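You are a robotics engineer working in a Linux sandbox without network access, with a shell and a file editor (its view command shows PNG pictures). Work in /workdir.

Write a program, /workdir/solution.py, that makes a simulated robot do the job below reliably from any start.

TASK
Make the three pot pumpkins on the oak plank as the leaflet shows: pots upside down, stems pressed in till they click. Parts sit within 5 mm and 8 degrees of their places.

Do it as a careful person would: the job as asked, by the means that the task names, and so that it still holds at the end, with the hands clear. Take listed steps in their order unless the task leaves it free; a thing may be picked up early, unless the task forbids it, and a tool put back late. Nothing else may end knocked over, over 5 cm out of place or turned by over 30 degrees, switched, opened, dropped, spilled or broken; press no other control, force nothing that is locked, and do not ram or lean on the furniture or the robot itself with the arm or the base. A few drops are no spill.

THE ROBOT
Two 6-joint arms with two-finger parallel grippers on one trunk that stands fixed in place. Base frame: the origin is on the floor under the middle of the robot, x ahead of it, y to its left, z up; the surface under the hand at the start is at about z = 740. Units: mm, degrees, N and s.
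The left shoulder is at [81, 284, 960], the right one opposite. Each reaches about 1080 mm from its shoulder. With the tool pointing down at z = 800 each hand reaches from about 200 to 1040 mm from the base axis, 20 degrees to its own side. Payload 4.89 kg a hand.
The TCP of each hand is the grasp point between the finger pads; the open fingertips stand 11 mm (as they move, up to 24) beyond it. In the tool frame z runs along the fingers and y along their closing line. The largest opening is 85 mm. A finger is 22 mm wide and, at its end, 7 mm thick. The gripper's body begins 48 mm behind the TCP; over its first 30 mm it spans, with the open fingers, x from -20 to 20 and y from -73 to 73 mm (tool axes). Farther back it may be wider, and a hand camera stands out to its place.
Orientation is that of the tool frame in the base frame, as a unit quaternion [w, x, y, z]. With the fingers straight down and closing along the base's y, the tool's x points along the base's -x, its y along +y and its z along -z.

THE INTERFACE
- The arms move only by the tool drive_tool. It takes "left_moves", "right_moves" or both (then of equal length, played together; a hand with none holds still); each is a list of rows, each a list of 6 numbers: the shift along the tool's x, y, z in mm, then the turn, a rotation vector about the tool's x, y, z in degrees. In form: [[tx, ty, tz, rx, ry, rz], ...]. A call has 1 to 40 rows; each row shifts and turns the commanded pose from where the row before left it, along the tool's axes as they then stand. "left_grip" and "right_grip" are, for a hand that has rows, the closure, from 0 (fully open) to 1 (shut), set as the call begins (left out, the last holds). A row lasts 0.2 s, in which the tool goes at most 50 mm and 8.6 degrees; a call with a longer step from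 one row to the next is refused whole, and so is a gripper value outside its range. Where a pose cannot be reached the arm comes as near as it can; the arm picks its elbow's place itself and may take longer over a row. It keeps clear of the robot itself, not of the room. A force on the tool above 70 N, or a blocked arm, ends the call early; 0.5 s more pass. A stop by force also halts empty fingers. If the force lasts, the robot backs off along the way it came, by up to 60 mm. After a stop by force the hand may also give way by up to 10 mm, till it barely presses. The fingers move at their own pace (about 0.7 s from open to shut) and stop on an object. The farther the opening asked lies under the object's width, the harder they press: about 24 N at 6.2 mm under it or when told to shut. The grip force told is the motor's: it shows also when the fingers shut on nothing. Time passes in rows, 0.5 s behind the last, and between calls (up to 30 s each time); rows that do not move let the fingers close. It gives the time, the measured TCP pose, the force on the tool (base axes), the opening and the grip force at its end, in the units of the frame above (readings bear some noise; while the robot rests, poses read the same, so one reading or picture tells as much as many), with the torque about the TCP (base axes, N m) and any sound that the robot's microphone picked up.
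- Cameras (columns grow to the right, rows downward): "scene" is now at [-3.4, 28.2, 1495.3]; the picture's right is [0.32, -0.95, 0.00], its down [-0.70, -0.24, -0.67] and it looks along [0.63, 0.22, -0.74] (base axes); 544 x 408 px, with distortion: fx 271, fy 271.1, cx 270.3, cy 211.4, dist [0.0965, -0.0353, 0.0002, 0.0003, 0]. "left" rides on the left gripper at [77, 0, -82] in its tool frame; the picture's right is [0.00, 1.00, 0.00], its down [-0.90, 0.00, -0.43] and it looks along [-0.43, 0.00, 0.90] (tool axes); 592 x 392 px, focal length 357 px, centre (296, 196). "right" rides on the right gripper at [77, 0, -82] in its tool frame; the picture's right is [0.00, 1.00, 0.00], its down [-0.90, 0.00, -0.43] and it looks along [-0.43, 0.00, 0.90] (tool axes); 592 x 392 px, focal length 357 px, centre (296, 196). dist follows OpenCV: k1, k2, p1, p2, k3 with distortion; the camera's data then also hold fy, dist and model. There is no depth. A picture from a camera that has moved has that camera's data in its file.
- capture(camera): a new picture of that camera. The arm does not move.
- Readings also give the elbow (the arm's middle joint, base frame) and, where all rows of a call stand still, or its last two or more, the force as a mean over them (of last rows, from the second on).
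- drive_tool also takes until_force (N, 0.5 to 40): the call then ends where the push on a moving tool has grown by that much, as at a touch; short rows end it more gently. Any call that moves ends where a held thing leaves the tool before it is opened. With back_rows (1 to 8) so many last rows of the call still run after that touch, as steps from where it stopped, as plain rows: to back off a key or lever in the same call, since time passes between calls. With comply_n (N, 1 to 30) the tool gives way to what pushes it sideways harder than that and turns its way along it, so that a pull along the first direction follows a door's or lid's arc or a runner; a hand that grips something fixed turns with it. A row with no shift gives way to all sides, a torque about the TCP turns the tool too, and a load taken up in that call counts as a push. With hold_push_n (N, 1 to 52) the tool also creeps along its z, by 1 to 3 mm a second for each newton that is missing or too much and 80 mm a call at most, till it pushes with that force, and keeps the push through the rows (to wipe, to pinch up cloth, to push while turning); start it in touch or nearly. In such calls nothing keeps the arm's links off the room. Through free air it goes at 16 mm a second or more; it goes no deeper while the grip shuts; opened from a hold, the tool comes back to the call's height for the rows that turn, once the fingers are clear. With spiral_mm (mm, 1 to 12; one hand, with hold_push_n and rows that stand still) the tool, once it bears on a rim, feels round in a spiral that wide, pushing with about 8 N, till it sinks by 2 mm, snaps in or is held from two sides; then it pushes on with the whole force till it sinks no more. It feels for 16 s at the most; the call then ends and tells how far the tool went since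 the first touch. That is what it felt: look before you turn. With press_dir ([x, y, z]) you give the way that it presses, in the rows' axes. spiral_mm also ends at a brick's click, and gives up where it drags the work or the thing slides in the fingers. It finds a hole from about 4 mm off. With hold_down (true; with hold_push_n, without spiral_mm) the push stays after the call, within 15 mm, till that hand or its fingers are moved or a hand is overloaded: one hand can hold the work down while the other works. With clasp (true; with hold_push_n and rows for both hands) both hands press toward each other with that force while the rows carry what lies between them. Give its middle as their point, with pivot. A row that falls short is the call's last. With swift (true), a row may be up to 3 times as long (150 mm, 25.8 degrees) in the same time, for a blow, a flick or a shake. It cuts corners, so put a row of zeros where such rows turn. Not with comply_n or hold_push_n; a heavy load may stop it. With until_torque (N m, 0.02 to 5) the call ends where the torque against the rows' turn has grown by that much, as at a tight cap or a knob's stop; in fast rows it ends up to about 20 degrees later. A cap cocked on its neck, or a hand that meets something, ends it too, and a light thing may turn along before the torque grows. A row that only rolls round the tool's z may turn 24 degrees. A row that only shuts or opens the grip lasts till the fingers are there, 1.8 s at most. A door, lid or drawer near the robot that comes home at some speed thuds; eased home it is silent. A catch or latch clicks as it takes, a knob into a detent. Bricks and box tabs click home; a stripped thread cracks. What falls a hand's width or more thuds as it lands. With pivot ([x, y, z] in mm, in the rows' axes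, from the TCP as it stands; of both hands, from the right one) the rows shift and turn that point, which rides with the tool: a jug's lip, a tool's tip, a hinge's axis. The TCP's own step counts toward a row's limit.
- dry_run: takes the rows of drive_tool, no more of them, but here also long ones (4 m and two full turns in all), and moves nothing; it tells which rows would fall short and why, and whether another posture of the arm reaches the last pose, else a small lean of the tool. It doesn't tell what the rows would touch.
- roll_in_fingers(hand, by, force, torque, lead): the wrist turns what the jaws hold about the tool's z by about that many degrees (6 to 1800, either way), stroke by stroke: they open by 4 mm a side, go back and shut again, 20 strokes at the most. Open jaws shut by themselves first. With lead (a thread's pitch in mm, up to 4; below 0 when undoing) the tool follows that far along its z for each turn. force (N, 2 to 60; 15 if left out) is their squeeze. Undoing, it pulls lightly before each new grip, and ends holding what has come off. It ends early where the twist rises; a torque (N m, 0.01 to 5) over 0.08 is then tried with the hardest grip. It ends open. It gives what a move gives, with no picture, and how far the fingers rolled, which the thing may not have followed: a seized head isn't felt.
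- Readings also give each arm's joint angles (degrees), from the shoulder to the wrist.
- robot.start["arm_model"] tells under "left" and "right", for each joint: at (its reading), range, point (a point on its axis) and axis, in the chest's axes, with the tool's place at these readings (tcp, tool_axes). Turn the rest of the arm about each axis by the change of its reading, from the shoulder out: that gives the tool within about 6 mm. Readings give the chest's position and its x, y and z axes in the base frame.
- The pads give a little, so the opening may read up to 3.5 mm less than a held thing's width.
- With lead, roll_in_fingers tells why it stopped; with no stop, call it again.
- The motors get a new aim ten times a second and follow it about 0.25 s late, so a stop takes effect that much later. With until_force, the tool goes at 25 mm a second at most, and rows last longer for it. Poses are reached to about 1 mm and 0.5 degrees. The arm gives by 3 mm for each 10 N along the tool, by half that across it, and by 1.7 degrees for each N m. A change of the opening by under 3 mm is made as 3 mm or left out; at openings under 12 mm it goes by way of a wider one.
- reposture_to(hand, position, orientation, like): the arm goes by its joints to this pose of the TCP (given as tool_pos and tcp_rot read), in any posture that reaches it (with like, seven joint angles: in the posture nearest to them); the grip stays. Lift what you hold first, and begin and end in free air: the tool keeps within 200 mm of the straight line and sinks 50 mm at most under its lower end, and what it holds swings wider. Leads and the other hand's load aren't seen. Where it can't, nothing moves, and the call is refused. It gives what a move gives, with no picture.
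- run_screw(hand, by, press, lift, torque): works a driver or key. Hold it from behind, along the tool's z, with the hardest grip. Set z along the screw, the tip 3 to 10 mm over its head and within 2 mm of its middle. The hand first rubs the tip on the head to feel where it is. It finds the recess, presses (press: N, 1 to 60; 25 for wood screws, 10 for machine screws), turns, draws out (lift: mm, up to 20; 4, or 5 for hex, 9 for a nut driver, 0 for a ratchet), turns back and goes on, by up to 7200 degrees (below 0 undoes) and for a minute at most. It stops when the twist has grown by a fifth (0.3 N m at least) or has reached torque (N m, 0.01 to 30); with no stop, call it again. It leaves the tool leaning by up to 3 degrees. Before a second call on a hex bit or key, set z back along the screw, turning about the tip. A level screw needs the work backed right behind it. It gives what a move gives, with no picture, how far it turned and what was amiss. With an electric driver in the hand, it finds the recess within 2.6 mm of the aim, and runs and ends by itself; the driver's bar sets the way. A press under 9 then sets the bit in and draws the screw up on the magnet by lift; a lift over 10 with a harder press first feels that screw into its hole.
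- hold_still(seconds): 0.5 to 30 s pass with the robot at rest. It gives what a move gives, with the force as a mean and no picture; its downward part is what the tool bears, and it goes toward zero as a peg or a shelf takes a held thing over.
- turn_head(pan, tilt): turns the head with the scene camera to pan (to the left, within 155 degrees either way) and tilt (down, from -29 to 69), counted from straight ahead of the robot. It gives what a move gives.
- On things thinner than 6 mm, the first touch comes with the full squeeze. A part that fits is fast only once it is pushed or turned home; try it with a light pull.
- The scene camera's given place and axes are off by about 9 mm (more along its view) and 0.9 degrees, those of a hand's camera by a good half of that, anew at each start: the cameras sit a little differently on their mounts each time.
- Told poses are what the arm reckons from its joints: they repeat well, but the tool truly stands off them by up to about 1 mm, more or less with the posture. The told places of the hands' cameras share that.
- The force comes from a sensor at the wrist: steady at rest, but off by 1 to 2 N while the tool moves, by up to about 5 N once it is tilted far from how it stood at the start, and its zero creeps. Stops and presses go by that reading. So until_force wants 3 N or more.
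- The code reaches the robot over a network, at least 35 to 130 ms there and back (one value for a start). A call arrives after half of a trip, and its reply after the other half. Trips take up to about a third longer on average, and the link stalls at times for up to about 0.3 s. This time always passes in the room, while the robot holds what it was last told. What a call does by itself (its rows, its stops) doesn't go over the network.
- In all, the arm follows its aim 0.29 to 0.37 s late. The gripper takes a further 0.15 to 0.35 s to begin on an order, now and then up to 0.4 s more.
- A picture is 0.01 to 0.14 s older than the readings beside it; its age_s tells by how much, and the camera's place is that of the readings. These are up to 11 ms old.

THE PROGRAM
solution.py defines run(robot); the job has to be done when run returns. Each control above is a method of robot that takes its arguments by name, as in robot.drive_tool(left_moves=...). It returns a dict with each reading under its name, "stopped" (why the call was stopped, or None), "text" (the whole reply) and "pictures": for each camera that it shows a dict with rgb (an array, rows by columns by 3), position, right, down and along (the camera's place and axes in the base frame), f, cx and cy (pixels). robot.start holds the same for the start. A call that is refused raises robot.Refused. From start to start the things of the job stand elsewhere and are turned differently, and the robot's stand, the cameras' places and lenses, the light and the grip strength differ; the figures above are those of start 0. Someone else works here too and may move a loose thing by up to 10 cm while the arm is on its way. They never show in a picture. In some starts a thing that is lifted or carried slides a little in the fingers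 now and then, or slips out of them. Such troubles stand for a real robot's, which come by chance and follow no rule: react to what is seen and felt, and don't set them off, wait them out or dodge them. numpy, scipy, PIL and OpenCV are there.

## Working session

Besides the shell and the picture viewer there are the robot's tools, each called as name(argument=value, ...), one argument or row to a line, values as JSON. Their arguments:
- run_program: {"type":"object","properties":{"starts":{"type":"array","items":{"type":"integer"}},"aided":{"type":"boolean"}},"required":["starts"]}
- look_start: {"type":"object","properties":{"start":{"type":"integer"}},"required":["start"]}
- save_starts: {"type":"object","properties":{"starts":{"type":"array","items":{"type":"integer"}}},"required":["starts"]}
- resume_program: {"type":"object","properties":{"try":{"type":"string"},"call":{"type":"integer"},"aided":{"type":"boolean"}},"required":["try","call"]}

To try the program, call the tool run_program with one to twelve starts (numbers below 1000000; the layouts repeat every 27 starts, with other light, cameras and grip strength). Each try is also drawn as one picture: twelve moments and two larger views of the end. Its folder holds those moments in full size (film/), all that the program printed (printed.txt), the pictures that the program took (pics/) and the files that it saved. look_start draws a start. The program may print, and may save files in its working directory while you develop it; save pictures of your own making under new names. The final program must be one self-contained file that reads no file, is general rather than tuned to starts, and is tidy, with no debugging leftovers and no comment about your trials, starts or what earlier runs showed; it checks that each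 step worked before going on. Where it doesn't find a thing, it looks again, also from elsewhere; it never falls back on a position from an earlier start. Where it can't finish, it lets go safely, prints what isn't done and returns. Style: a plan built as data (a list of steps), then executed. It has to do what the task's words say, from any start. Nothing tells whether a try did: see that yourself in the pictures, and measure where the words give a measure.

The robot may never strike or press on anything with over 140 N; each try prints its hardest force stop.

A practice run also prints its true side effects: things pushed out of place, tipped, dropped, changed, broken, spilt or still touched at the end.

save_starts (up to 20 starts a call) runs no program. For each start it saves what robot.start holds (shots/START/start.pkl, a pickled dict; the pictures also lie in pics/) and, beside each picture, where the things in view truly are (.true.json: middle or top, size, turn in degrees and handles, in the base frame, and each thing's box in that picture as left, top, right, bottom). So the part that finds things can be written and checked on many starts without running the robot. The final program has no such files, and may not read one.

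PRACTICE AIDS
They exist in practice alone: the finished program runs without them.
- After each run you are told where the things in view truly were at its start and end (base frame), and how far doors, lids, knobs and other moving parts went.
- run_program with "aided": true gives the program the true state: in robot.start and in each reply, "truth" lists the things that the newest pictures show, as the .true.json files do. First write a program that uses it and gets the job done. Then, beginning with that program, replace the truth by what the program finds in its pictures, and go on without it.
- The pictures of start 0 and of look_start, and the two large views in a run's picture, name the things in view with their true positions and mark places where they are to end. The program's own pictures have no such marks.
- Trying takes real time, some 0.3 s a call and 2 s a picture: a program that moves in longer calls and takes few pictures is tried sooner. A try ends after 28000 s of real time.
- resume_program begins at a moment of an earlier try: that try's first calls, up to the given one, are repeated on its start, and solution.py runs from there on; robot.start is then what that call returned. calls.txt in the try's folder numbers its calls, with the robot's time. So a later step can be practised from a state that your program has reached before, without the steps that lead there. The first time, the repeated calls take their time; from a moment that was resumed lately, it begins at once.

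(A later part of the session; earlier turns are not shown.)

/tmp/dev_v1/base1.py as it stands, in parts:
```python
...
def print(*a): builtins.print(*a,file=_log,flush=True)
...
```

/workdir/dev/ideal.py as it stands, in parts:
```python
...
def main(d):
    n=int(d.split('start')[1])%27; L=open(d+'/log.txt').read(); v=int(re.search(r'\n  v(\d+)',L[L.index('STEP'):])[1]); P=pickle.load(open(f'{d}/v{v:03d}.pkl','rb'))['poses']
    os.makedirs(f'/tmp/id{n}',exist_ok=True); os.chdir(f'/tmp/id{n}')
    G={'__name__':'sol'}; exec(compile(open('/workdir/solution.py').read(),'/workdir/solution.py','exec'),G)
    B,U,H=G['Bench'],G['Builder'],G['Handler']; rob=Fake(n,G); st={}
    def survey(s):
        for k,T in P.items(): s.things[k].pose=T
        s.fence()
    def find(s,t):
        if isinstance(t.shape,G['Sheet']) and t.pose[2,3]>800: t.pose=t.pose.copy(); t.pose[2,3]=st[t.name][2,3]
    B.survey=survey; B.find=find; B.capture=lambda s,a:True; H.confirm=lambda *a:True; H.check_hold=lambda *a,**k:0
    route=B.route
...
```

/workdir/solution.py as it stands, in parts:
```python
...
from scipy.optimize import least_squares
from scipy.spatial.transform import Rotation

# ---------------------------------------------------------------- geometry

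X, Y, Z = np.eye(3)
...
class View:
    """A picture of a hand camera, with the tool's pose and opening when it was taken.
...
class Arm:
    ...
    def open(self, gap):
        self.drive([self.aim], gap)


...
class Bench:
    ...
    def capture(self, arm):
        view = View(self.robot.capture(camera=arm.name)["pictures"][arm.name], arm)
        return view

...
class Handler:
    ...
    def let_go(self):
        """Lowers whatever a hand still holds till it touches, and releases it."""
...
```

```bash
cd /workdir; sed -n 1080,1450p solution.py
```

```text
            options = np.array([shift(*(rise * (Z + pull * inward))) @ tool for pull in (0, 0.4, 0.8)])
            return options[arm.strain(options).argmin()]

        ends = np.array([arm.aim, target])
        at_ends, cheapest = room(ends), (np.inf, None)
        for rises, manner in itertools.product(sorted(itertools.product(RISES, RISES), key=sum), MANNERS):
            if sum(rises) / 60 >= cheapest[0]:
                break
            corners = [ends[0], *[raised(end, rise) for end, rise in zip(ends, rises) if rise], ends[1]]
            if np.isnan(arm.inverse(np.array(corners))).any():
                continue
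            stretches = [arm.swing(a, b, *manner) for a, b in zip(corners, corners[1:])]
            tools = np.vstack([paced(stretch, 0.3) for stretch in stretches])
            from_ends = norm(tools[:, None, :3, 3] - ends[:, :3, 3], axis=-1)
            if np.isinf(arm.strain(tools[from_ends[:, 0] > 25])).any():
                continue
            wanted, rooms = np.minimum((at_ends + 0.08 * from_ends).min(1), 11) - 1.5, room(tools)
            if (rooms > np.minimum(wanted - 2, 3)).all():
                cost = sum(rises) / 60 + max((wanted - rooms).max(), 0)
                cheapest = min(cheapest, (cost, stretches), key=lambda way: way[0])
        return cheapest[1]

    def is_open(self, arm, tool, gap):
        """Whether a hand can get to a pose and has ample room there."""
        return (np.isfinite(arm.strain(tool[None])[0]) and self.room(arm, tool[None], gap)[0] > 10
                and self.route(arm, tool, gap) is not None)

    def travel(self, arm, target, gap=None):
        """Takes the hand to a pose in free air, after sending the other hand out of the way."""
        for other in self.arms:
            if other is not arm and target is not arm.home and not other.at_home:
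                self.travel(other, other.home, WIDEST)
        for _ in range(3):
            stretches = self.route(arm, target, arm.gap if gap is None else gap)
            if stretches is None:
                break
            rows = [paced(stretch, 0.75 if arm.held else 1.0) for stretch in stretches]
            through = arm.drive(np.vstack([np.r_[row, row[-1:]] for row in rows]), gap)
            arm.aim = arm.tool
            if through and arm.is_at(target):
                return
        arm.balked.append(target)
        raise Stuck(f"the {arm.name} hand found no free way")

    def capture(self, arm):
        view = View(self.robot.capture(camera=arm.name)["pictures"][arm.name], arm)
        return view

    def look(self, arm, point, distance, wanted):
        """Takes a picture of a point with the tool turned as nearly as wanted; None where the arm can't."""
        turns = np.array([pointing(azimuth, tilt) for azimuth in range(0, 360, 15) for tilt in range(-55, 50, 10)])
        cameras = turns @ MOUNT
        tools = turns.copy()
        sights = cameras[:, :3, :3] @ unit((0, -0.33 if arm.held else -0.08, 1))
        tools[:, :3, 3] = point - distance * sights - cameras[:, :3, 3]
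        unwanted = np.degrees(Rotation.from_matrix(turns[:, :3, :3] @ wanted[:3, :3].T).magnitude())
        costs = arm.strain(tools) + unwanted / 20
        gap = arm.gap if arm.held else WIDEST
        for i in np.argsort(costs)[:np.isfinite(costs).sum()]:
            if self.is_open(arm, tools[i], gap):
                self.travel(arm, tools[i], None if arm.held else gap)
                return self.capture(arm)
        return None

    def inspect(self, point, distance, sides=(-60, 60), swap=False):
        """Views of a point from several sides, by the hand that is best placed for it or, with swap, the other."""
        for arm in sorted(self.arms, key=lambda arm: norm((point - arm.base)[:2]) + 150 * arm.at_home, reverse=swap):
            views = [self.look(arm, point, distance, pointing(side, 5)) for side in sides]
            if all(views):
                return views
        return []

    def floor(self, points, *without):
        """The height at which a small ball comes to rest over each point."""
        solids, balls, radius = [(TABLE_TOP, np.eye(4)), *self.placed(*without)], points * (1, 1, 0), 7.0
        balls[:, 2] = TABLE + 160
        for _ in range(9):
            balls[:, 2] -= nearest(solids, balls, 60.0) - radius
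        return balls[:, 2] - radius

    def judge(self, thing, guess, views, doubt, frame, reach):
        """Fits a thing near a guess; the merit tells how well edges and colours bear the pose out."""
        solids = self.placed(thing) + [(arm.held.shape, arm.tool @ arm.grip) for arm in self.arms
                                       if arm.held not in (None, thing)]
        result = fit(thing.shape, guess, views, doubt, solids, frame, reach)
        colours = agreement(thing.kind, result.pose, views, solids)
        return result._replace(merit=result.edges * colours ** 0.5 * min(result.points / 100, 1))

    def settle(self, thing, guess, views, play, spin=None):
        """Fits a thing that stands or lies, near a guess that may be off by play mm and by spin degrees."""
        lying = not is_level(guess, 15)
        if not thing.kind.grasps:
            doubt = (play, play, 0.7, 0.1, 0.1, play / 4)
        elif is_level(guess, 0.5):
            doubt = (play, play, play / 2, 0.1, 0.1, spin or 3 * play)
        else:
            doubt = (play, play, play, 3 * play, 3 * play, spin or 3 * play)
        result = self.judge(thing, guess, views, doubt, guess[:3, :3], 1.5 + play)
        return result._replace(pose=self.bedded(thing, result.pose)) if lying else result

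    def bedded(self, thing, T):
        """The pose of a lying part, raised or lowered by a little till it just touches what is under it."""
        points = apply(T, thing.shape.skin(2))
        underside = points[points[:, 2] < np.percentile(points[:, 2], 30)]
        gap = nearest([(TABLE_TOP, np.eye(4)), *self.placed(thing)], underside).min()
        return shift(z=-np.clip(gap, -1.5, 0.7)) @ T

    def recognise(self, thing, guess, views, play):
        """The best fit near a guess, trying look-alike poses; a part stands level unless it clearly leans."""
        kind = thing.kind
        spin = 20 if kind.grasps and len(kind.lookalikes) > 1 else None
        stands = is_level(guess, 15)
        fits = [self.settle(thing, levelled(guess @ move, kind) if stands else guess @ move, views, play, spin)
                for move in kind.lookalikes]
        result = max(fits, key=weight)
        if not (stands and kind.grasps):
            return result
        leans, doubt = [np.eye(4)], (play, play, play, 6, 6, 3 * play)
        if result.edges < 0.45 and isinstance(thing.shape, Sheet):
            leans += [turn(way, 25) for way in ring(6)]
        leaning = max((self.judge(thing, guess @ lean, views, doubt, guess[:3, :3], 1.5 + play) for lean in leans),
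                      key=weight)
        return leaning if leaning.merit > 1.12 * result.merit else result

    def search(self, thing, views):
        """The fit of a thing, anywhere in the views, that they bear out best."""
        floor = (lambda points: self.floor(points, thing)) if thing.kind.grasps else lambda points: TABLE
        others, tried, fits = self.placed(thing), [], []
        known = [apply(T, (RACK if shape is BOARD else shape).skin(10)) for shape, T in others if shape is not PLANK]
        found = [pair for view in views for pair in proposals(thing.kind, view, floor, known)]
        for _, guess in sorted(found, key=lambda pair: -pair[0]):
            ends = apply(guess, thing.shape.box * (Z if thing.kind.grasps else X))
            if any(norm(ends - old, axis=1).max() < 9 for old in tried):
                continue
            if np.mean(nearest(others + self.leaflet, apply(guess, thing.skin)) < -3) > 0.2:
                continue
            if any(shape is thing.shape and norm(T[:3, 3] - guess[:3, 3]) < 30 for shape, T in others):
                continue
            tried.append(ends)
            fits.append(self.settle(thing, guess, views, 4))
            if len(tried) == 8:
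                break
        return self.recognise(thing, max(fits, key=lambda result: result.merit).pose, views, 4) if fits else Fit()

    def measure(self, thing, guess):
        """Looks closely at where a thing is thought to be, and takes down its pose if it is there or near by."""
        distance = min(150 + 0.6 * norm(np.ptp(thing.shape.box, axis=0)), 430)
        all_round = isinstance(thing.shape, Twig)
        for attempt, sides in enumerate(((-60, 60), (-120, 0, 120), (-90, -30, 30, 90))):
            if not thing.kind.grasps and guess[:3, 0] @ thing.pose[:3, 0] < 0:
                guess = guess @ turn(Z, 180)
            thing.last = apply(guess, thing.shape.box.mean(0))
            views = self.inspect(thing.last, distance, (-135, -45, 45, 135) if all_round else sides, swap=attempt == 2)
            seen = self.recognise(thing, guess, views, 3)
            if seen.merit > thing.kind.sure or (seen.edges > thing.kind.sure + 0.15 and seen.merit > 0.2):
                thing.pose = seen.pose
                return True
            result = self.search(thing, views)
            if result.merit > 0.75 * thing.kind.sure:
                guess = result.pose
            elif attempt and seen.edges < thing.kind.sure:
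                break
        if thing.kind.grasps and not thing.clicked:
            thing.pose = None
        return False

    def find(self, thing):
        """Measures a thing where it was last seen; if it is gone, searches the table from there outward."""
        if thing.pose is not None and self.measure(thing, thing.pose):
            return
        if thing.clicked:
            raise Stuck(f"the {thing.name} was not seen on its pot")
        last = self.board.middle if thing.last is None else thing.last
        spots = [self.board.spot((x, y, 0))[:3, 3] for x in (-330, -110, 110, 330, 520) for y in (-40, 170)]
        for spot in [last * (1, 1, 0) + TABLE * Z] + sorted(spots, key=lambda spot: norm(spot - last)):
            result = self.search(thing, self.inspect(spot, 350))
            if result.merit > 0.75 * thing.kind.sure and self.measure(thing, result.pose):
                return
        raise Stuck(f"the {thing.name} was not found")

    def survey(self):
        """Finds the board and the plank, calibrates both cameras on the way and finds the parts."""
        left, right = self.arms
        for x in (710, 850, 580):
            views = [self.look(arm, np.array([x, y, TABLE]), 530, pointing(0, 0))
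                     for arm, y in ((right, 70), (left, 280))]
            fits = [self.search(slab, list(filter(None, views))) for slab in (self.board, self.plank)]
            if min(result.merit for result in fits) > 0.5 * SURE:
                break
        else:
            raise Stuck("the board and the plank were not found")
        self.board.pose, self.plank.pose = (result.pose for result in fits)
        self.fence()
        across = shift(*self.board.pose[:2, 3], TABLE) @ turn(Z, wrap(heading(self.board.pose[:3, 1]), 180) - 90)
        views = []
        for arm in self.arms:
            own = []
            for extra in (0, 30, -30):
                own += filter(None, (self.look(arm, apply(across, (x, y, 10)), far, pointing(azimuth + extra, tilt))
                                     for x, y, far, azimuth, tilt in SURVEY[arm.name]))
                if calibrate(arm, own):
                    break
            views += own
        self.take_stock(views)

    def take_stock(self, views):
        """Fits the slabs, then the parts that belong on the board's spots, then searches for the others."""
        for slab in (self.board, self.plank):
            near = self.settle(slab, slab.pose, views, 10).pose
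            fits = [self.recognise(slab, near @ turn(Z, flip), views, 4) for flip in (0, 180)]
            slab.pose = max(fits, key=weight).pose
        self.fence()
        stock = {self.things[name]: shift(*spot) @ KINDS[name].rests[0] for name, spot in STOCK.items()}
        self.board.pose = max((self.board.pose @ turn(Z, flip) for flip in (0, 180)),
                              key=lambda T: sum(agreement(thing.kind, T @ at, views) for thing, at in stock.items()))
        for thing, at in stock.items():
            thing.pose = self.board.pose @ at
        self.board.pose = self.settle(self.board, self.board.pose, views, 3).pose
        unsure = []
        for thing in self.things.values():
            if thing.kind.grasps:
                result = self.settle(thing, thing.pose, views, 2) if thing in stock else self.search(thing, views[-8:])
                thing.pose = result.pose if result.merit > 0.6 * thing.kind.sure else None
                if result.merit < thing.kind.sure:
                    unsure.append(thing)
        for thing in unsure:
            self.find(thing)


# ------------------------------------------------------------- the planner

STAND_OFF, HOVER = 55.0, 30.0
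ROOMY, TIGHT = 4.0, 0.8

# pick and place are poses of the tool; target is the part's pose at place; last tells that it is the goal;
# easy tells that the grasp is a handy one with room to spare at the pick.
Leg = namedtuple("Leg", "arm grasp pick place target last easy")


def resting_places(bench, thing):
    """Free poses on the board in which a part can wait for another grasp."""
    kind, board = thing.kind, bench.board
    poses = [board.spot(spot) @ turn(Z, spin) for spot in kind.stands for spin in range(0, kind.period or 1, 15)]
    on_side = kind.rests[-1]
    if not is_level(on_side, 15):
        up = thing.pose[2, :3]
        on_side = grounded(thing.shape, on_side @ turn(Z, heading(on_side[2]) - heading(up)))
        poses += [board.spot((x, y, BOARD_TOP)) @ turn(Z, azimuth) @ on_side
                  for x in range(-330, 10, 55 if kind.stands else 22) for y in (-35, 20)
                  for azimuth in range(0, 360, 20)]
    if not kind.stands:
        poses += [board.spot((x, y, BOARD_TOP)) for x in range(-330, 10, 55) for y in (-35, 20)]
    others = bench.placed(thing, board)
    return [T for T in poses if nearest(others, apply(T, thing.skin), 30.0).min() > (8 if is_level(T, 15) else 12)]


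def crowding(room):
    """The cost of little room; where nothing else will do, the fingers may brush what is near."""
    return np.where(room < -2.5, np.inf, 0.5 * np.maximum(ROOMY - room, 0) + 6 * np.maximum(0.5 - room, 0))


class Planner:
    """Finds the cheapest chain of picks and places that takes a part to one of some goals.

    A node is a station (a pose of the part), an arm, a grasp and a turn of the part that makes no difference.
    All nodes are priced roughly at once; the room around the whole hand is checked when a chain uses them.
    A further leg costs more once the part is in the hand, so that a plan is not given up for a slightly better one.
    """

    def __init__(self, bench, thing, goals, grasps):
        self.bench, self.thing, self.grasps = bench, thing, list(grasps)
        holder = next((arm for arm in bench.arms if arm.held is thing), None)
        if holder:
            self.grasps.append(holder.grasp._replace(tool=inv(holder.grip)))
        self.leg_cost = 10.0 if holder else 4.0
        rests = resting_places(bench, thing)
        self.stations = np.array([thing.pose, *rests, *(T for T, _ in goals)])
        self.endings = np.r_[np.full(1 + len(rests), np.inf), [cost for _, cost in goals]]
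        if not goals:
            self.endings[1:] = 0
        seen_turn = np.array([is_level(T, 15) or not thing.kind.period or not goals for T in self.stations])
        self.may_finish = np.where(seen_turn, 0, np.inf)
        spins = np.array([turn(Z, spin) for spin in range(0, 360, thing.kind.period or 15)])
        self.holds = spins @ np.array([grasp.tool for grasp in self.grasps])[:, None]
        self.corners = np.array([hand_corners(round(grasp.width), round(grasp.opening)) for grasp in self.grasps])
        self.prices, rooms = (np.array(column) for column in zip(*map(self.price, self.stations)))
        for tool in thing.failed:
            self.prices[0] += 3 * resemble(thing.pose @ self.holds, tool, 8, 11.5)
        self.costs = self.prices + crowding(rooms)[:, None]
        self.checked = set()
        if holder:
            node = 0, bench.arms.index(holder), len(self.grasps) - 1, 0
            self.costs[0], self.costs[node] = np.inf, 0
            self.checked.add(node)

    def price(self, station):
        """What each node at a station costs by reach, tilt and view, and the room at the corners of its hand."""
        tools = station @ self.holds
        tilt = np.degrees(np.arccos(np.clip(-tools[..., 2, 2], -1, 1)))
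        sight = np.degrees(np.arcsin(tools[..., 2, :3] @ unit(MOUNT[:3, 3])))
        upright = (tilt < 78) & (sight > -25)
        prices = np.full((len(self.bench.arms), *tilt.shape), np.inf, np.float32)
        passed = np.r_[tools[upright], tools[upright] @ shift(z=-STAND_OFF), shift(z=HOVER) @ tools[upright]]
        for arm, own in zip(self.bench.arms, prices):
            own[upright] = arm.strain(passed).reshape(3, -1).max(0)
        prices += (tilt / 50) ** 2 + np.maximum(1 - sight / 35, 0) ** 2
        usable, rooms = np.isfinite(prices.min(0)), np.zeros(tilt.shape, np.float32)
        points = apply_each(tools[usable], self.corners[usable.nonzero()[0]])
        rooms[usable] = nearest(self.bench.placed(self.thing) + self.bench.surroundings, points, ROOMY).min(1)
        return prices, rooms

    def tool(self, node):
        station, _, grasp, spin = node
        return self.stations[station] @ self.holds[grasp, spin]

    def room(self, node):
        """The least room of the hand while it comes to a grasp, shuts and lifts."""
        station, side, grasp, _ = node
        arm, tool, grasp = self.bench.arms[side], self.tool(node), self.grasps[grasp]
        others = self.bench.obstacles(arm, self.thing)
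        every = others + [(self.thing.shape, self.stations[station])]
        backed = np.array([tool @ shift(z=-back) for back in (0, 12, 28, STAND_OFF)])
        lifted = np.array([shift(z=rise) @ tool for rise in (0, 12, HOVER)])
        coming = np.array([shift(z=rise) @ backed[-1] for rise in (0, 90)])
        least = np.inf
        for tools, gap, solids in ((lifted[:1], grasp.width, others), (backed, grasp.opening, every),
                                   (lifted[1:], grasp.width, others), (coming, WIDEST, every)):
            if least > -2.5:
                least = min(least, arm.room(tools, gap, solids).min())
        return least

    def cheapest(self, costs):
        """The cheapest chain of up to four legs, as (station, arm, grasp) at each pick and place."""
        extra = self.leg_cost + np.array([grasp.cost for grasp in self.grasps])
        stations = np.arange(len(costs))

        def leg_from(totals):
            picks = totals[:, None, None] + costs
            places = (picks.min(0) + extra + costs).reshape(len(costs), -1)
            sides, grasps = np.unravel_index(places.argmin(1), costs.shape[1:])
            return places.min(1), np.c_[picks.argmin(0)[sides, grasps], stations, sides, grasps]

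        totals, legs, winner = np.where(stations == 0, 0, np.inf), [], (np.inf, None)
        while len(legs) < 4 and totals.min() + self.leg_cost < winner[0]:
            ends, last = leg_from(totals + self.may_finish)
            chain = [last[(ends + self.endings).argmin()]]
            for earlier in legs[::-1]:
                chain.insert(0, earlier[chain[0][0]])
            winner = min(winner, ((ends + self.endings).min(), chain), key=lambda pair: pair[0])
            totals, earlier = leg_from(totals)
            totals[0] = np.inf
            totals[np.isfinite(self.endings)] = np.inf
            legs.append(earlier)
        return winner[1]

    def first_leg(self):
        """The first leg of the cheapest chain whose nodes have all been checked; None if there is no chain."""
        costs = self.costs.min(-1)
        while chain := self.cheapest(costs):
            nodes = [(station, side, grasp, self.costs[station, side, grasp].argmin())
                     for pick, place, side, grasp in chain for station in (pick, place)]
            fresh = [node for node in nodes if node not in self.checked]
            if not fresh:
                return self.leg(*nodes[:2])
            for node in fresh:
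                self.checked.add(node)
                self.costs[node] = self.prices[node] + crowding(self.room(node))
                costs[node[:3]] = self.costs[node[:3]].min()
        return None

    def leg(self, pick, place):
```

```bash
cd /workdir; sed -n 1450,1810p solution.py
```

```text
    def leg(self, pick, place):
        first, second, grasp = self.tool(pick), self.tool(place), self.grasps[pick[2]]
        return Leg(self.bench.arms[pick[1]], grasp, first, second, second @ inv(first) @ self.thing.pose,
                   self.endings[place[0]] < np.inf, grasp.cost < AWKWARD and self.room(pick) > TIGHT)


def next_leg(bench, thing, goals):
    """The first leg toward a goal, or None; awkward grasps come into question only where the handy ones lack room."""
    held = any(arm.held is thing for arm in bench.arms)
    for dearest in (AWKWARD, np.inf):
        leg = Planner(bench, thing, goals, (grasp for grasp in thing.kind.grasps if grasp.cost < dearest)).first_leg()
        if leg and (held or leg.easy):
            break
    return leg


def plan_drag(bench, thing):
    """An arm, a pose with its shut fingertips on a part, and the shift that draws the part toward open ground.

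    The hand goes in among the tools beside the plank only where nothing else will do; None if even that fails.
    """
    others = bench.placed(thing) + bench.surroundings
    points = apply(shift(z=2.5) @ thing.pose, thing.skin)
    halo = points + 25 * unit((points - thing.middle) * (1, 1, 0))

    def hindrance(way):
        return (10 * np.mean(nearest(others, np.linspace(points, points + way, 5)) < 0)
                + np.mean(nearest(others, halo + way) < 0))

    top = shift(*thing.middle[:2], *bench.floor(thing.middle[None]))
    for ignored, way in itertools.product((None, BACK_ROW), sorted(50 * ring(16), key=hindrance)[:5]):
        for tilt, azimuth, arm in itertools.product((0, -20, 20, -40, 40, -55, 55), range(0, 360, 30), bench.arms):
            tool = top @ pointing(azimuth, tilt) @ shift(z=-fingertip(0))
            tools = np.array([shift(*(t * way + rise * Z)) @ tool for t in (0, 0.5, 1) for rise in (4, HOVER)])
            solids = [(shape, T) for shape, T in bench.obstacles(arm, thing) if shape is not ignored]
            if arm.strain(tools).max() < 1 and arm.room(tools, 0, solids).min() > 1:
                return arm, tool, way
    return None


# ---------------------------------------------------------------- handling

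CLEAR = 0.36
HARDEST_PUSH = 33.0


class Handler:
    """Picks, carries and places single parts, checking each move by sight and touch."""

    def __init__(self, bench):
        self.bench = bench

    def confirm(self, thing, view):
        """Checks in one view that a thing is still where it was, and refines its pose.

        A doubt is not raised twice for one place: the thing has been measured there again in between.
        """
        result = self.bench.settle(thing, thing.pose, [view], 1.5, spin=1.5)
        if result.points < 25:
            return True
        if result.edges > CLEAR and norm(result.pose[:3, 3] - thing.pose[:3, 3]) < 5:
            thing.pose = result.pose
            return True
        before, thing.doubted = thing.doubted, thing.middle
        return before is not None and norm(before - thing.middle) < 2.5

    def check_hold(self, arm, view, may_turn=True):
        """Measures how the part sits in the fingers; gives how far it has slid.

        It may have slid down between the pads, and with may_turn they may have turned it a little.
        """
        thing, before = arm.held, arm.grip
        pinch, down = shift(z=fingertip(arm.grasp.width) - 5), unit(-view.tool[2, :3] * (1, 0, 1))
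        turns = [turn(Z, 5), turn(Z, -5)] + [turn(before[:3, 2], a) for a in (-15, 15) if thing.kind.period == 360]
        slides = [shift(*(far * down + aside * np.cross(Y, down))) @ turn(Y, swing)
                  for far, aside, swing in itertools.product((0, 6, 12, 19, 26), (0, -6, 6), (0, -18, 18))]

        def tried(move):
            guess = view.tool @ pinch @ move @ inv(pinch) @ before
            return self.bench.judge(thing, guess, [view], (2, 1, 2, 2.5, 6, 4), view.tool[:3, :3], 6)

        def worth(other):
            return other.edges * min(other.points / (0.7 * unmoved.points + 1), 1)

        result = unmoved = tried(np.eye(4))
        for moves, enough, margin in [(turns, 1.8 * CLEAR, 1.1)] * may_turn + [(slides, 1.5 * CLEAR, 1.3)]:
            if result.edges < enough:
                other = max(map(tried, moves), key=worth)
                result = other if worth(other) > margin * result.edges else result
        if result.edges > CLEAR and result.points > 15:
            arm.grip = inv(view.tool) @ result.pose
        change = untwist(inv(before) @ arm.grip)
        return norm(change[:3]) + 0.5 * norm(change[3:])

    def withdraw(self, arm, opening):
        """Opens the fingers and takes the hand back along them."""
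        arm.held = None
        arm.open(opening)
        arm.slide(arm.aim @ shift(z=-STAND_OFF), 8)

    def pick(self, thing, leg):
        """Looks at a part from close by, grips it and lifts it."""
        bench, arm, grasp = self.bench, leg.arm, leg.grasp
        relative = inv(thing.pose) @ leg.pick
        thing.failed.append(leg.pick)
        bench.travel(arm, leg.pick @ shift(z=-STAND_OFF), WIDEST)
        if not self.confirm(thing, bench.capture(arm)):
            raise Mishap(f"the {thing.name} is not where it was")
        tool = thing.pose @ relative
        arm.slide(tool @ shift(z=-STAND_OFF + 2), gap=grasp.opening)
        arm.open(grasp.opening)
        near = tool @ shift(z=-9)
        reached = (arm.drive(np.r_[straight(arm.aim, near, 9)[1:], straight(near, tool, 5)[1:]], until_force=6)
                   or norm(arm.tool[:3, 3] - tool[:3, 3]) < 2)
        if reached:
            arm.open(0)
        if not reached or not -5 < arm.gap - grasp.width < 4:
            self.withdraw(arm, min(grasp.opening + 4, WIDEST))
            raise Mishap(f"the fingers missed the {thing.name}")
        arm.held, arm.grasp = thing, grasp._replace(width=min(arm.gap + 1, WIDEST))
        arm.grip = inv(arm.tool) @ thing.pose
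        arm.grip[1, 3] = inv(relative)[1, 3]
        arm.slide(shift(z=HOVER) @ arm.aim, 6)
        if self.check_hold(arm, bench.capture(arm)) > HOVER / 2 and not isinstance(thing.shape, Sheet):
            raise Mishap(f"the {thing.name} stayed behind as the hand rose")
        thing.failed.pop()

    def drag(self, thing, arm, tool, way):
        """Draws a part that cannot be gripped where it lies into the open, under the shut fingertips."""
        self.bench.travel(arm, shift(z=HOVER) @ tool, 0)
        arm.slide(shift(z=-8) @ tool, 3, until_force=4)
        arm.slide(shift(*way) @ arm.aim, 3, hold_push_n=5)
        arm.aim = arm.tool
        arm.slide(shift(z=HOVER) @ arm.aim, 6)
        thing.pose, thing.failed = shift(*way) @ thing.pose, []

    def hover(self, leg, support):
        """Brings the held part over its target and looks at both; gives the target, or None if the part has slid.

        It comes to the plank from the front, not across what has been built.
        """
        bench, arm, before = self.bench, leg.arm, support.pose
        arm.held.bound = leg.target
        above = shift(z=HOVER) @ leg.place
        front = shift(*-110 * bench.behind[:3, 0]) @ above
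        if support is not bench.board and norm((arm.aim - above)[:2, 3]) > 130 and bench.is_open(arm, front, arm.gap):
            with suppress(Stuck):
                bench.travel(arm, front)
        bench.travel(arm, above)
        view = bench.capture(arm)
        if self.check_hold(arm, view, may_turn=not arm.held.has_peg) > 4:
            return None
        if not self.confirm(support, view) and support is not bench.board:
            raise Mishap(f"the {support.name} is not where it was")
        moved = support.pose @ inv(before) @ leg.target
        return pose(moved[:3, 3], leg.target[:3, :3])

    def lower(self, arm, target, beyond, allowed, fasten=lambda arm: True):
        """Lowers the held part to its target and a little beyond, till it touches, and fastens it there.

        It may stop allowed mm short; a peg that stops higher or does not go home tries round about its hole.
        """
        thing = arm.held
        pegged = thing.has_peg and is_level(target, 15)
        free = max(8.0, 3 - thing.shape.box[0, 2])
        heights = np.r_[np.arange(HOVER - 5, free, -4.0), np.linspace(free, -beyond, int((free + beyond) / 1.2) + 1)]
        for aside in [0 * Z, *2.8 * ring(6)[[0, 3, 1, 4, 2, 5] if pegged else []]]:
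            tool = shift(*aside) @ target @ inv(arm.grip)
            arm.slide(shift(z=HOVER - 2) @ tool, 6)
            arm.aim = arm.tool
            if not arm.is_at(shift(z=HOVER - 2) @ tool):
                raise Mishap(f"the {thing.name} did not get over its place")
            arm.drive([shift(z=height) @ tool for height in heights], until_force=4.5)
            height = (arm.tool - tool)[2, 3]
            if height < allowed and fasten(arm):
                thing.pose = target
                return self.withdraw(arm, arm.grasp.opening)
            arm.slide(shift(z=HOVER - height) @ arm.aim, 6)
        raise Mishap(f"the {thing.name} met something on its way down")

    def push(self, arm):
        """Pushes the held stem down harder and harder till it clicks, then eases off; tells whether it clicked."""
        thing, touch, slack = arm.held, arm.tool[2, 3], (arm.aim - arm.tool)[2, 3]
        for _ in range(12):
            if thing.clicked or norm(arm.force) > HARDEST_PUSH or touch - arm.tool[2, 3] > 7:
                break
            arm.slide(shift(z=-2.5) @ arm.aim, 0.9)
        arm.slide(shift(z=slack - (arm.aim - arm.tool)[2, 3]) @ arm.aim, 3)
        return thing.clicked

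    def set_down(self, arm, target):
        beyond, allowed = (0.5, 3.5) if isinstance(arm.held.shape, Sheet) else (2.0, 5.3)
        self.lower(arm, target, beyond, allowed if is_level(target, 15) else 8.0)

    def press_home(self, arm, target):
        self.lower(arm, target, 0.0, 7.5, self.push)

    def let_go(self):
        """Lowers whatever a hand still holds till it touches, and releases it."""
        for arm in self.bench.arms:
            if thing := arm.held:
                height = apply(arm.tool @ arm.grip, thing.skin)[:, 2].min() - TABLE
                with suppress(Mishap):
                    arm.slide(shift(z=-height) @ arm.aim, 3, until_force=4.5)
                thing.pose = arm.tool @ arm.grip
                self.withdraw(arm, arm.grasp.opening)

    def deliver(self, thing, goals, support, finish):
        """Takes a held part to a goal and finishes it there, or else sets it down on the board.

        The first goal is where the part comes to rest; from the others it drops there.
        """
        for _ in range(5):
            try:
                leg = next_leg(self.bench, thing, goals)
                if leg is None:
                    raise Stuck(f"the {thing.name} cannot be put down from this grasp")
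                last = bool(leg.last and goals)
                target = self.hover(leg, support if last else self.bench.board)
                if target is not None:
                    (finish if last else self.set_down)(leg.arm, target)
                    if last:
                        thing.pose[2, 3] = goals[0][0][2, 3]
                    return
            except (Mishap, Stuck) as trouble:
                if not any(arm.held for arm in self.bench.arms):
                    raise
                goals = []
        self.let_go()


# ---------------------------------------------------------------- the plan

# picture: the leaflet's step; boss: counted from the plank's end with the largest one; turn: against the plank.
Step = namedtuple("Step", "picture action part boss turn", defaults=(0,))

PLAN = [
    Step(2, "set_down", "large pot", 0),
    Step(2, "set_down", "middle pot", 1),
    Step(2, "set_down", "little pot", 2),
    Step(3, "set_down", "first collar", 0),
    Step(3, "set_down", "second collar", 1),
    Step(3, "set_down", "third collar", 2),
    Step(4, "set_down", "green leaf", 0, turn=150),
    Step(4, "set_down", "yellow leaf", 1, turn=200),
    Step(4, "set_down", "red leaf", 2, turn=165),
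    Step(5, "press_home", "birch stem", 0),
    Step(5, "press_home", "cork stem", 1),
    Step(5, "press_home", "knob stem", 2),
]
ATTEMPTS = 10


def beneath(step):
    """The steps whose parts lie under a step's part, from the pot upward."""
    return [other for other in PLAN if other.boss == step.boss and other.picture < step.picture]


class Builder:
    """Carries out the steps of the plan, each till the cameras confirm it."""

    def __init__(self, robot):
        self.bench = Bench(robot)
        self.things, self.handler, self.done = self.bench.things, Handler(self.bench), set()

    def support(self, step):
        """The thing that decides where a part belongs: its pot, or for a pot the plank."""
        return next((self.things[other.part] for other in beneath(step)), self.bench.plank)

    def goal(self, step):
        height = sum(KINDS[other.part].top for other in beneath(step))
        T = self.bench.plank.spot(BOSS_SPOTS[step.boss]) @ shift(z=height)
        if beneath(step):
            T[:2, 3] = self.support(step).pose[:2, 3]
        return T @ turn(Z, step.turn)

    def sits(self, step, millimetres=2.3, degrees=4.5):
        """Looks at a part afresh; tells whether it is in its place and, if it is a stem, has clicked."""
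        thing = self.things[step.part]
        self.bench.find(thing)
        off = inv(self.goal(step)) @ thing.pose
        twisted = abs(wrap(heading(off[:, 0]), thing.kind.period)) if thing.kind.period else 0
        return (norm(off[:2, 3]) < millimetres and abs(off[2, 3]) < millimetres + 0.7
                and max(angle(off[:3, 2], Z), twisted) < degrees and (thing.clicked or step.action == "set_down"))

    def prepare(self, step):
        """Measures what a part goes on, and puts that right first if it has left its place."""
        self.bench.find(self.support(step))
        for other in beneath(step)[-1:]:
            if not self.sits(other, 2.8, 5.5):
                self.done.discard(other)
                self.carry_out(other)

    def carry_out(self, step, only_easy=False):
        """Moves a part, grasp by grasp, till it sits; with only_easy it leaves a part that is hard to get at."""
        thing, handler = self.things[step.part], self.handler
        drops = (0, 2, 4, 6) if isinstance(thing.shape, Sheet) else (0,)
        self.prepare(step)
        if thing.pose is None or step.action == "press_home":
            self.bench.find(thing)
        for _ in range(ATTEMPTS):
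            goals = [(shift(z=drop) @ self.goal(step), 0.4 * drop) for drop in drops]
            leg = next_leg(self.bench, thing, goals)
            if only_easy and not (leg and leg.easy):
                raise Stuck(f"there is too little room round the {thing.name}")
            pull = plan_drag(self.bench, thing) if leg is None or len(thing.failed) > 3 else None
            if not (leg or pull):
                raise Stuck(f"no hand can get at the {thing.name}")
            only_easy, doubted = False, self.support(step).doubted
            try:
                if pull:
                    handler.drag(thing, *pull)
                else:
                    handler.pick(thing, leg)
                    handler.deliver(thing, goals, self.support(step), getattr(handler, step.action))
            except (Mishap, Stuck) as trouble:
                handler.let_go()
            if self.support(step).doubted is not doubted:
                self.prepare(step)
            if self.sits(step, *((4.5, 7.5) if thing.clicked else ())):
                self.done.add(step)
                return
            if thing.clicked:
                break
        raise Stuck(f"the {thing.name} did not come to sit in its place")

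    def build(self):
        """Goes through the leaflet's pictures in order; within one, a part that is hemmed in waits for the others."""
        for _, steps in itertools.groupby(PLAN, key=lambda step: step.picture):
            steps, troubles = list(steps), {}
            for only_easy, step in itertools.product((True, False, False), steps):
                try:
                    if step not in self.done and not self.things[step.part].clicked:
                        self.carry_out(step, only_easy)
                except (Mishap, Stuck) as trouble:
                    troubles[step] = str(trouble)
            if not self.done.issuperset(steps):
                raise Stuck("; ".join(text for step, text in troubles.items() if step not in self.done))

    def clear_hands(self):
        self.handler.let_go()
        for arm in self.bench.arms:
            try:
                if not arm.at_home:
                    self.bench.travel(arm, arm.home)
            except Stuck:
                arm.slide(shift(z=120) @ arm.aim, until_force=10)


def run(robot):
    builder = Builder(robot)
    try:
        builder.bench.survey()
        builder.build()
    except (Stuck, Mishap, robot.Refused) as trouble:
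        print(f"Stopped: {trouble}.")
    builder.clear_hands()
    left = [step.part for step in PLAN if step not in builder.done]
    print(f"Not done: {', '.join(left)}." if left else "The three pumpkins are made.")
```

```bash
cd /workdir; grep -n -B2 -A3 "as trouble" dev/p*.py; grep -n -A5 "def capture" dev/p*.py; tail -n 3 dev/p[1-7]*.py | cat -A | cut -c1-100
```

```text
dev/p7_work.py-190-                        thing.pose[2, 3] = goals[0][0][2, 3]
dev/p7_work.py-191-                    return
dev/p7_work.py:192:            except (Mishap, Stuck) as trouble:
dev/p7_work.py-193-                note("mishap in hand:", trouble)  # DEV
dev/p7_work.py-194-                if not any(arm.held for arm in self.bench.arms):
dev/p7_work.py-195-                    raise
--
dev/p7_work.py-283-                    handler.pick(thing, leg)
dev/p7_work.py-284-                    handler.deliver(thing, goals, self.support(step), getattr(handler, step.action))
dev/p7_work.py:285:            except (Mishap, Stuck) as trouble:
dev/p7_work.py-286-                note("mishap:", trouble)  # DEV
dev/p7_work.py-287-                handler.let_go()
dev/p7_work.py-288-            if self.support(step).doubted is not doubted:
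--
dev/p7_work.py-304-                        note("STEP", step, "call", _T["calls"])  # DEV
dev/p7_work.py-305-                        self.carry_out(step, only_easy)
dev/p7_work.py:306:                except (Mishap, Stuck) as trouble:
dev/p7_work.py-307-                    note("postponed:", trouble)  # DEV
dev/p7_work.py-308-                    troubles[step] = str(trouble)
dev/p7_work.py-309-            if not self.done.issuperset(steps):
--
dev/p7_work.py-326-        builder.bench.survey()
dev/p7_work.py-327-        builder.build()
dev/p7_work.py:328:    except (Stuck, Mishap, robot.Refused) as trouble:
dev/p7_work.py-329-        print(f"Stopped: {trouble}.")
dev/p7_work.py-330-    builder.clear_hands()
dev/p7_work.py-331-    left = [step.part for step in PLAN if step not in builder.done]
dev/p5_bench.py:140:    def capture(self, arm):
dev/p5_bench.py-141-        view = View(self.robot.capture(camera=arm.name)["pictures"][arm.name], arm)
dev/p5_bench.py-142-        note_view(self, view)  # DEV
dev/p5_bench.py-143-        return view
dev/p5_bench.py-144-
dev/p5_bench.py-145-    def look(self, arm, point, distance, wanted):
==> dev/p1_geo.py <==$
            best[near] = np.minimum(best[near], found)$
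    return best.reshape(points.shape[:-1])$
$
$
==> dev/p2a_hand.py <==$
    return [Grasp(pose(tcp, np.array([np.cross(y, along), y, along]).T), width, min(width + slack, W
            for y in (unit(closing), -unit(closing))]$
$
$
==> dev/p2b_kit.py <==$
}$
$
STOCK = dict(zip(list(KINDS)[2:], POT_SPOTS + COLLAR_SPOTS + LEAF_SPOTS))$
$
==> dev/p3_fit.py <==$
                found += [(scores[i], shift(*ground[here[i]]) @ T) for i in np.argsort(-scores)[:2]]
    return found$
$
$
==> dev/p3b_calib.py <==$
    note("calibrated", arm.name, six, sound.sum(), np.median(abs(meet(six)[0][sound])).round(2))  # 
    return True$
$
$
==> dev/p4_arm.py <==$
    before = np.minimum(at.astype(int), len(steps) - 1)$
    return np.array([path[i] @ twist(untwist(steps[i]) * (t - i)) for i, t in zip(before, at)])$
$
$
==> dev/p5_bench.py <==$
                note_fit("stock", thing, result)  # DEV$
        for thing in unsure:$
            self.find(thing)$
$
==> dev/p6_plan.py <==$
            if arm.strain(tools).max() < 1 and arm.room(tools, 0, solids).min() > 1:$
                return arm, tool, way$
    return None$
$
==> dev/p7_work.py <==$
    builder.clear_hands()$
    left = [step.part for step in PLAN if step not in builder.done]$
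    print(f"Not done: {', '.join(left)}." if left else "The three pumpkins are made.")$
```

```bash
cd /workdir; cat > dev/tidy.py <<'EOF'
import re
p='/workdir/solution.py'
s=open(p).read()
def rep(a,b):
    global s
    assert s.count(a)==1,(a,s.count(a))
    s=s.replace(a,b)
rep('''        view = View(self.robot.capture(camera=arm.name)["pictures"][arm.name], arm)
        return view
''','''        return View(self.robot.capture(camera=arm.name)["pictures"][arm.name], arm)
''')
rep('''            except (Mishap, Stuck) as trouble:
                if not any(''','''            except (Mishap, Stuck):
                if not any(''')
rep('''            except (Mishap, Stuck) as trouble:
                handler.let_go()''','''            except (Mishap, Stuck):
                handler.let_go()''')
s=re.sub(r'\n+(# -{10,} \w)', r'\n\n\n\1', s)
s=s.replace('import Rotation\n\n\n#','import Rotation\n\n#')
open(p,'w').write(s)
EOF
sed -i "s#grep -v '\# DEV' > ../solution.py;#grep -v '\# DEV' > ../solution.py; python3 tidy.py;#" dev/build.sh; cat dev/build.sh; dev/build.sh final
python3 - <<'EOF'
import ast,re
s=open('/workdir/solution.py').read()
t=ast.parse(s)
names=set()
for n in ast.walk(t):
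    if isinstance(n,(ast.FunctionDef,ast.ClassDef)): names.add(n.name)
    if isinstance(n,ast.Name) and isinstance(n.ctx,ast.Store): names.add(n.id)
    if isinstance(n,ast.Attribute) and isinstance(n.ctx,ast.Store): names.add(n.attr)
    if isinstance(n,ast.alias): names.add(n.asname or n.name)
print([n for n in names if len(re.findall(r'\b'+re.escape(n)+r'\b',s))<2])
import builtins
loads={n.id for n in ast.walk(t) if isinstance(n,ast.Name) and isinstance(n.ctx,ast.Load)}
args={n.arg for n in ast.walk(t) if isinstance(n,ast.arg)}|{n.name for n in ast.walk(t) if isinstance(n,ast.ExceptHandler)}
print(loads-names-args-set(dir(builtins)))
EOF
grep -n -B3 "^# ----" solution.py | head -70; awk 'length>120' solution.py | wc -l; cp solution.py /tmp/final_v2.py
```

```text
#!/bin/bash
# usage: build.sh dev|final [extra files]
cd /workdir/dev
if [ "$1" = final ]; then cat p[1-9]*.py | grep -v '# DEV' > ../solution.py; python3 tidy.py; else shift; cat p[1-9]*.py d_notes.py "$@" > ../solution.py; fi
python3 -m py_compile ../solution.py && wc -l ../solution.py
1810 ../solution.py
['__call__', 'run']
set()
16-from scipy.optimize import least_squares
17-from scipy.spatial.transform import Rotation
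18-
19:# ---------------------------------------------------------------- geometry
--
105-    return straight(start, end, int(max(norm(change[:3]) / millimetres, norm(change[3:]) / degrees)) + 1)[1:]
106-
107-
108:# ------------------------------------------------------------------ shapes
--
307-    return best.reshape(points.shape[:-1])
308-
309-
310:# ---------------------------------------------------------------- the hand
--
384-            for y in (unit(closing), -unit(closing))]
385-
386-
387:# ----------------------------------------------------------------- the kit
--
564-STOCK = dict(zip(list(KINDS)[2:], POT_SPOTS + COLLAR_SPOTS + LEAF_SPOTS))
565-
566-
567:# ------------------------------------------------------------------ vision
--
805-    return True
806-
807-
808:# ---------------------------------------------------------------- the arms
--
986-    return np.array([path[i] @ twist(untwist(steps[i]) * (t - i)) for i, t in zip(before, at)])
987-
988-
989:# --------------------------------------------------------------- the bench
--
1308-            self.find(thing)
1309-
1310-
1311:# ------------------------------------------------------------- the planner
--
1489-    return None
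1490-
1491-
1492:# ---------------------------------------------------------------- handling
--
1680-        self.let_go()
1681-
1682-
1683:# ---------------------------------------------------------------- the plan
0
```

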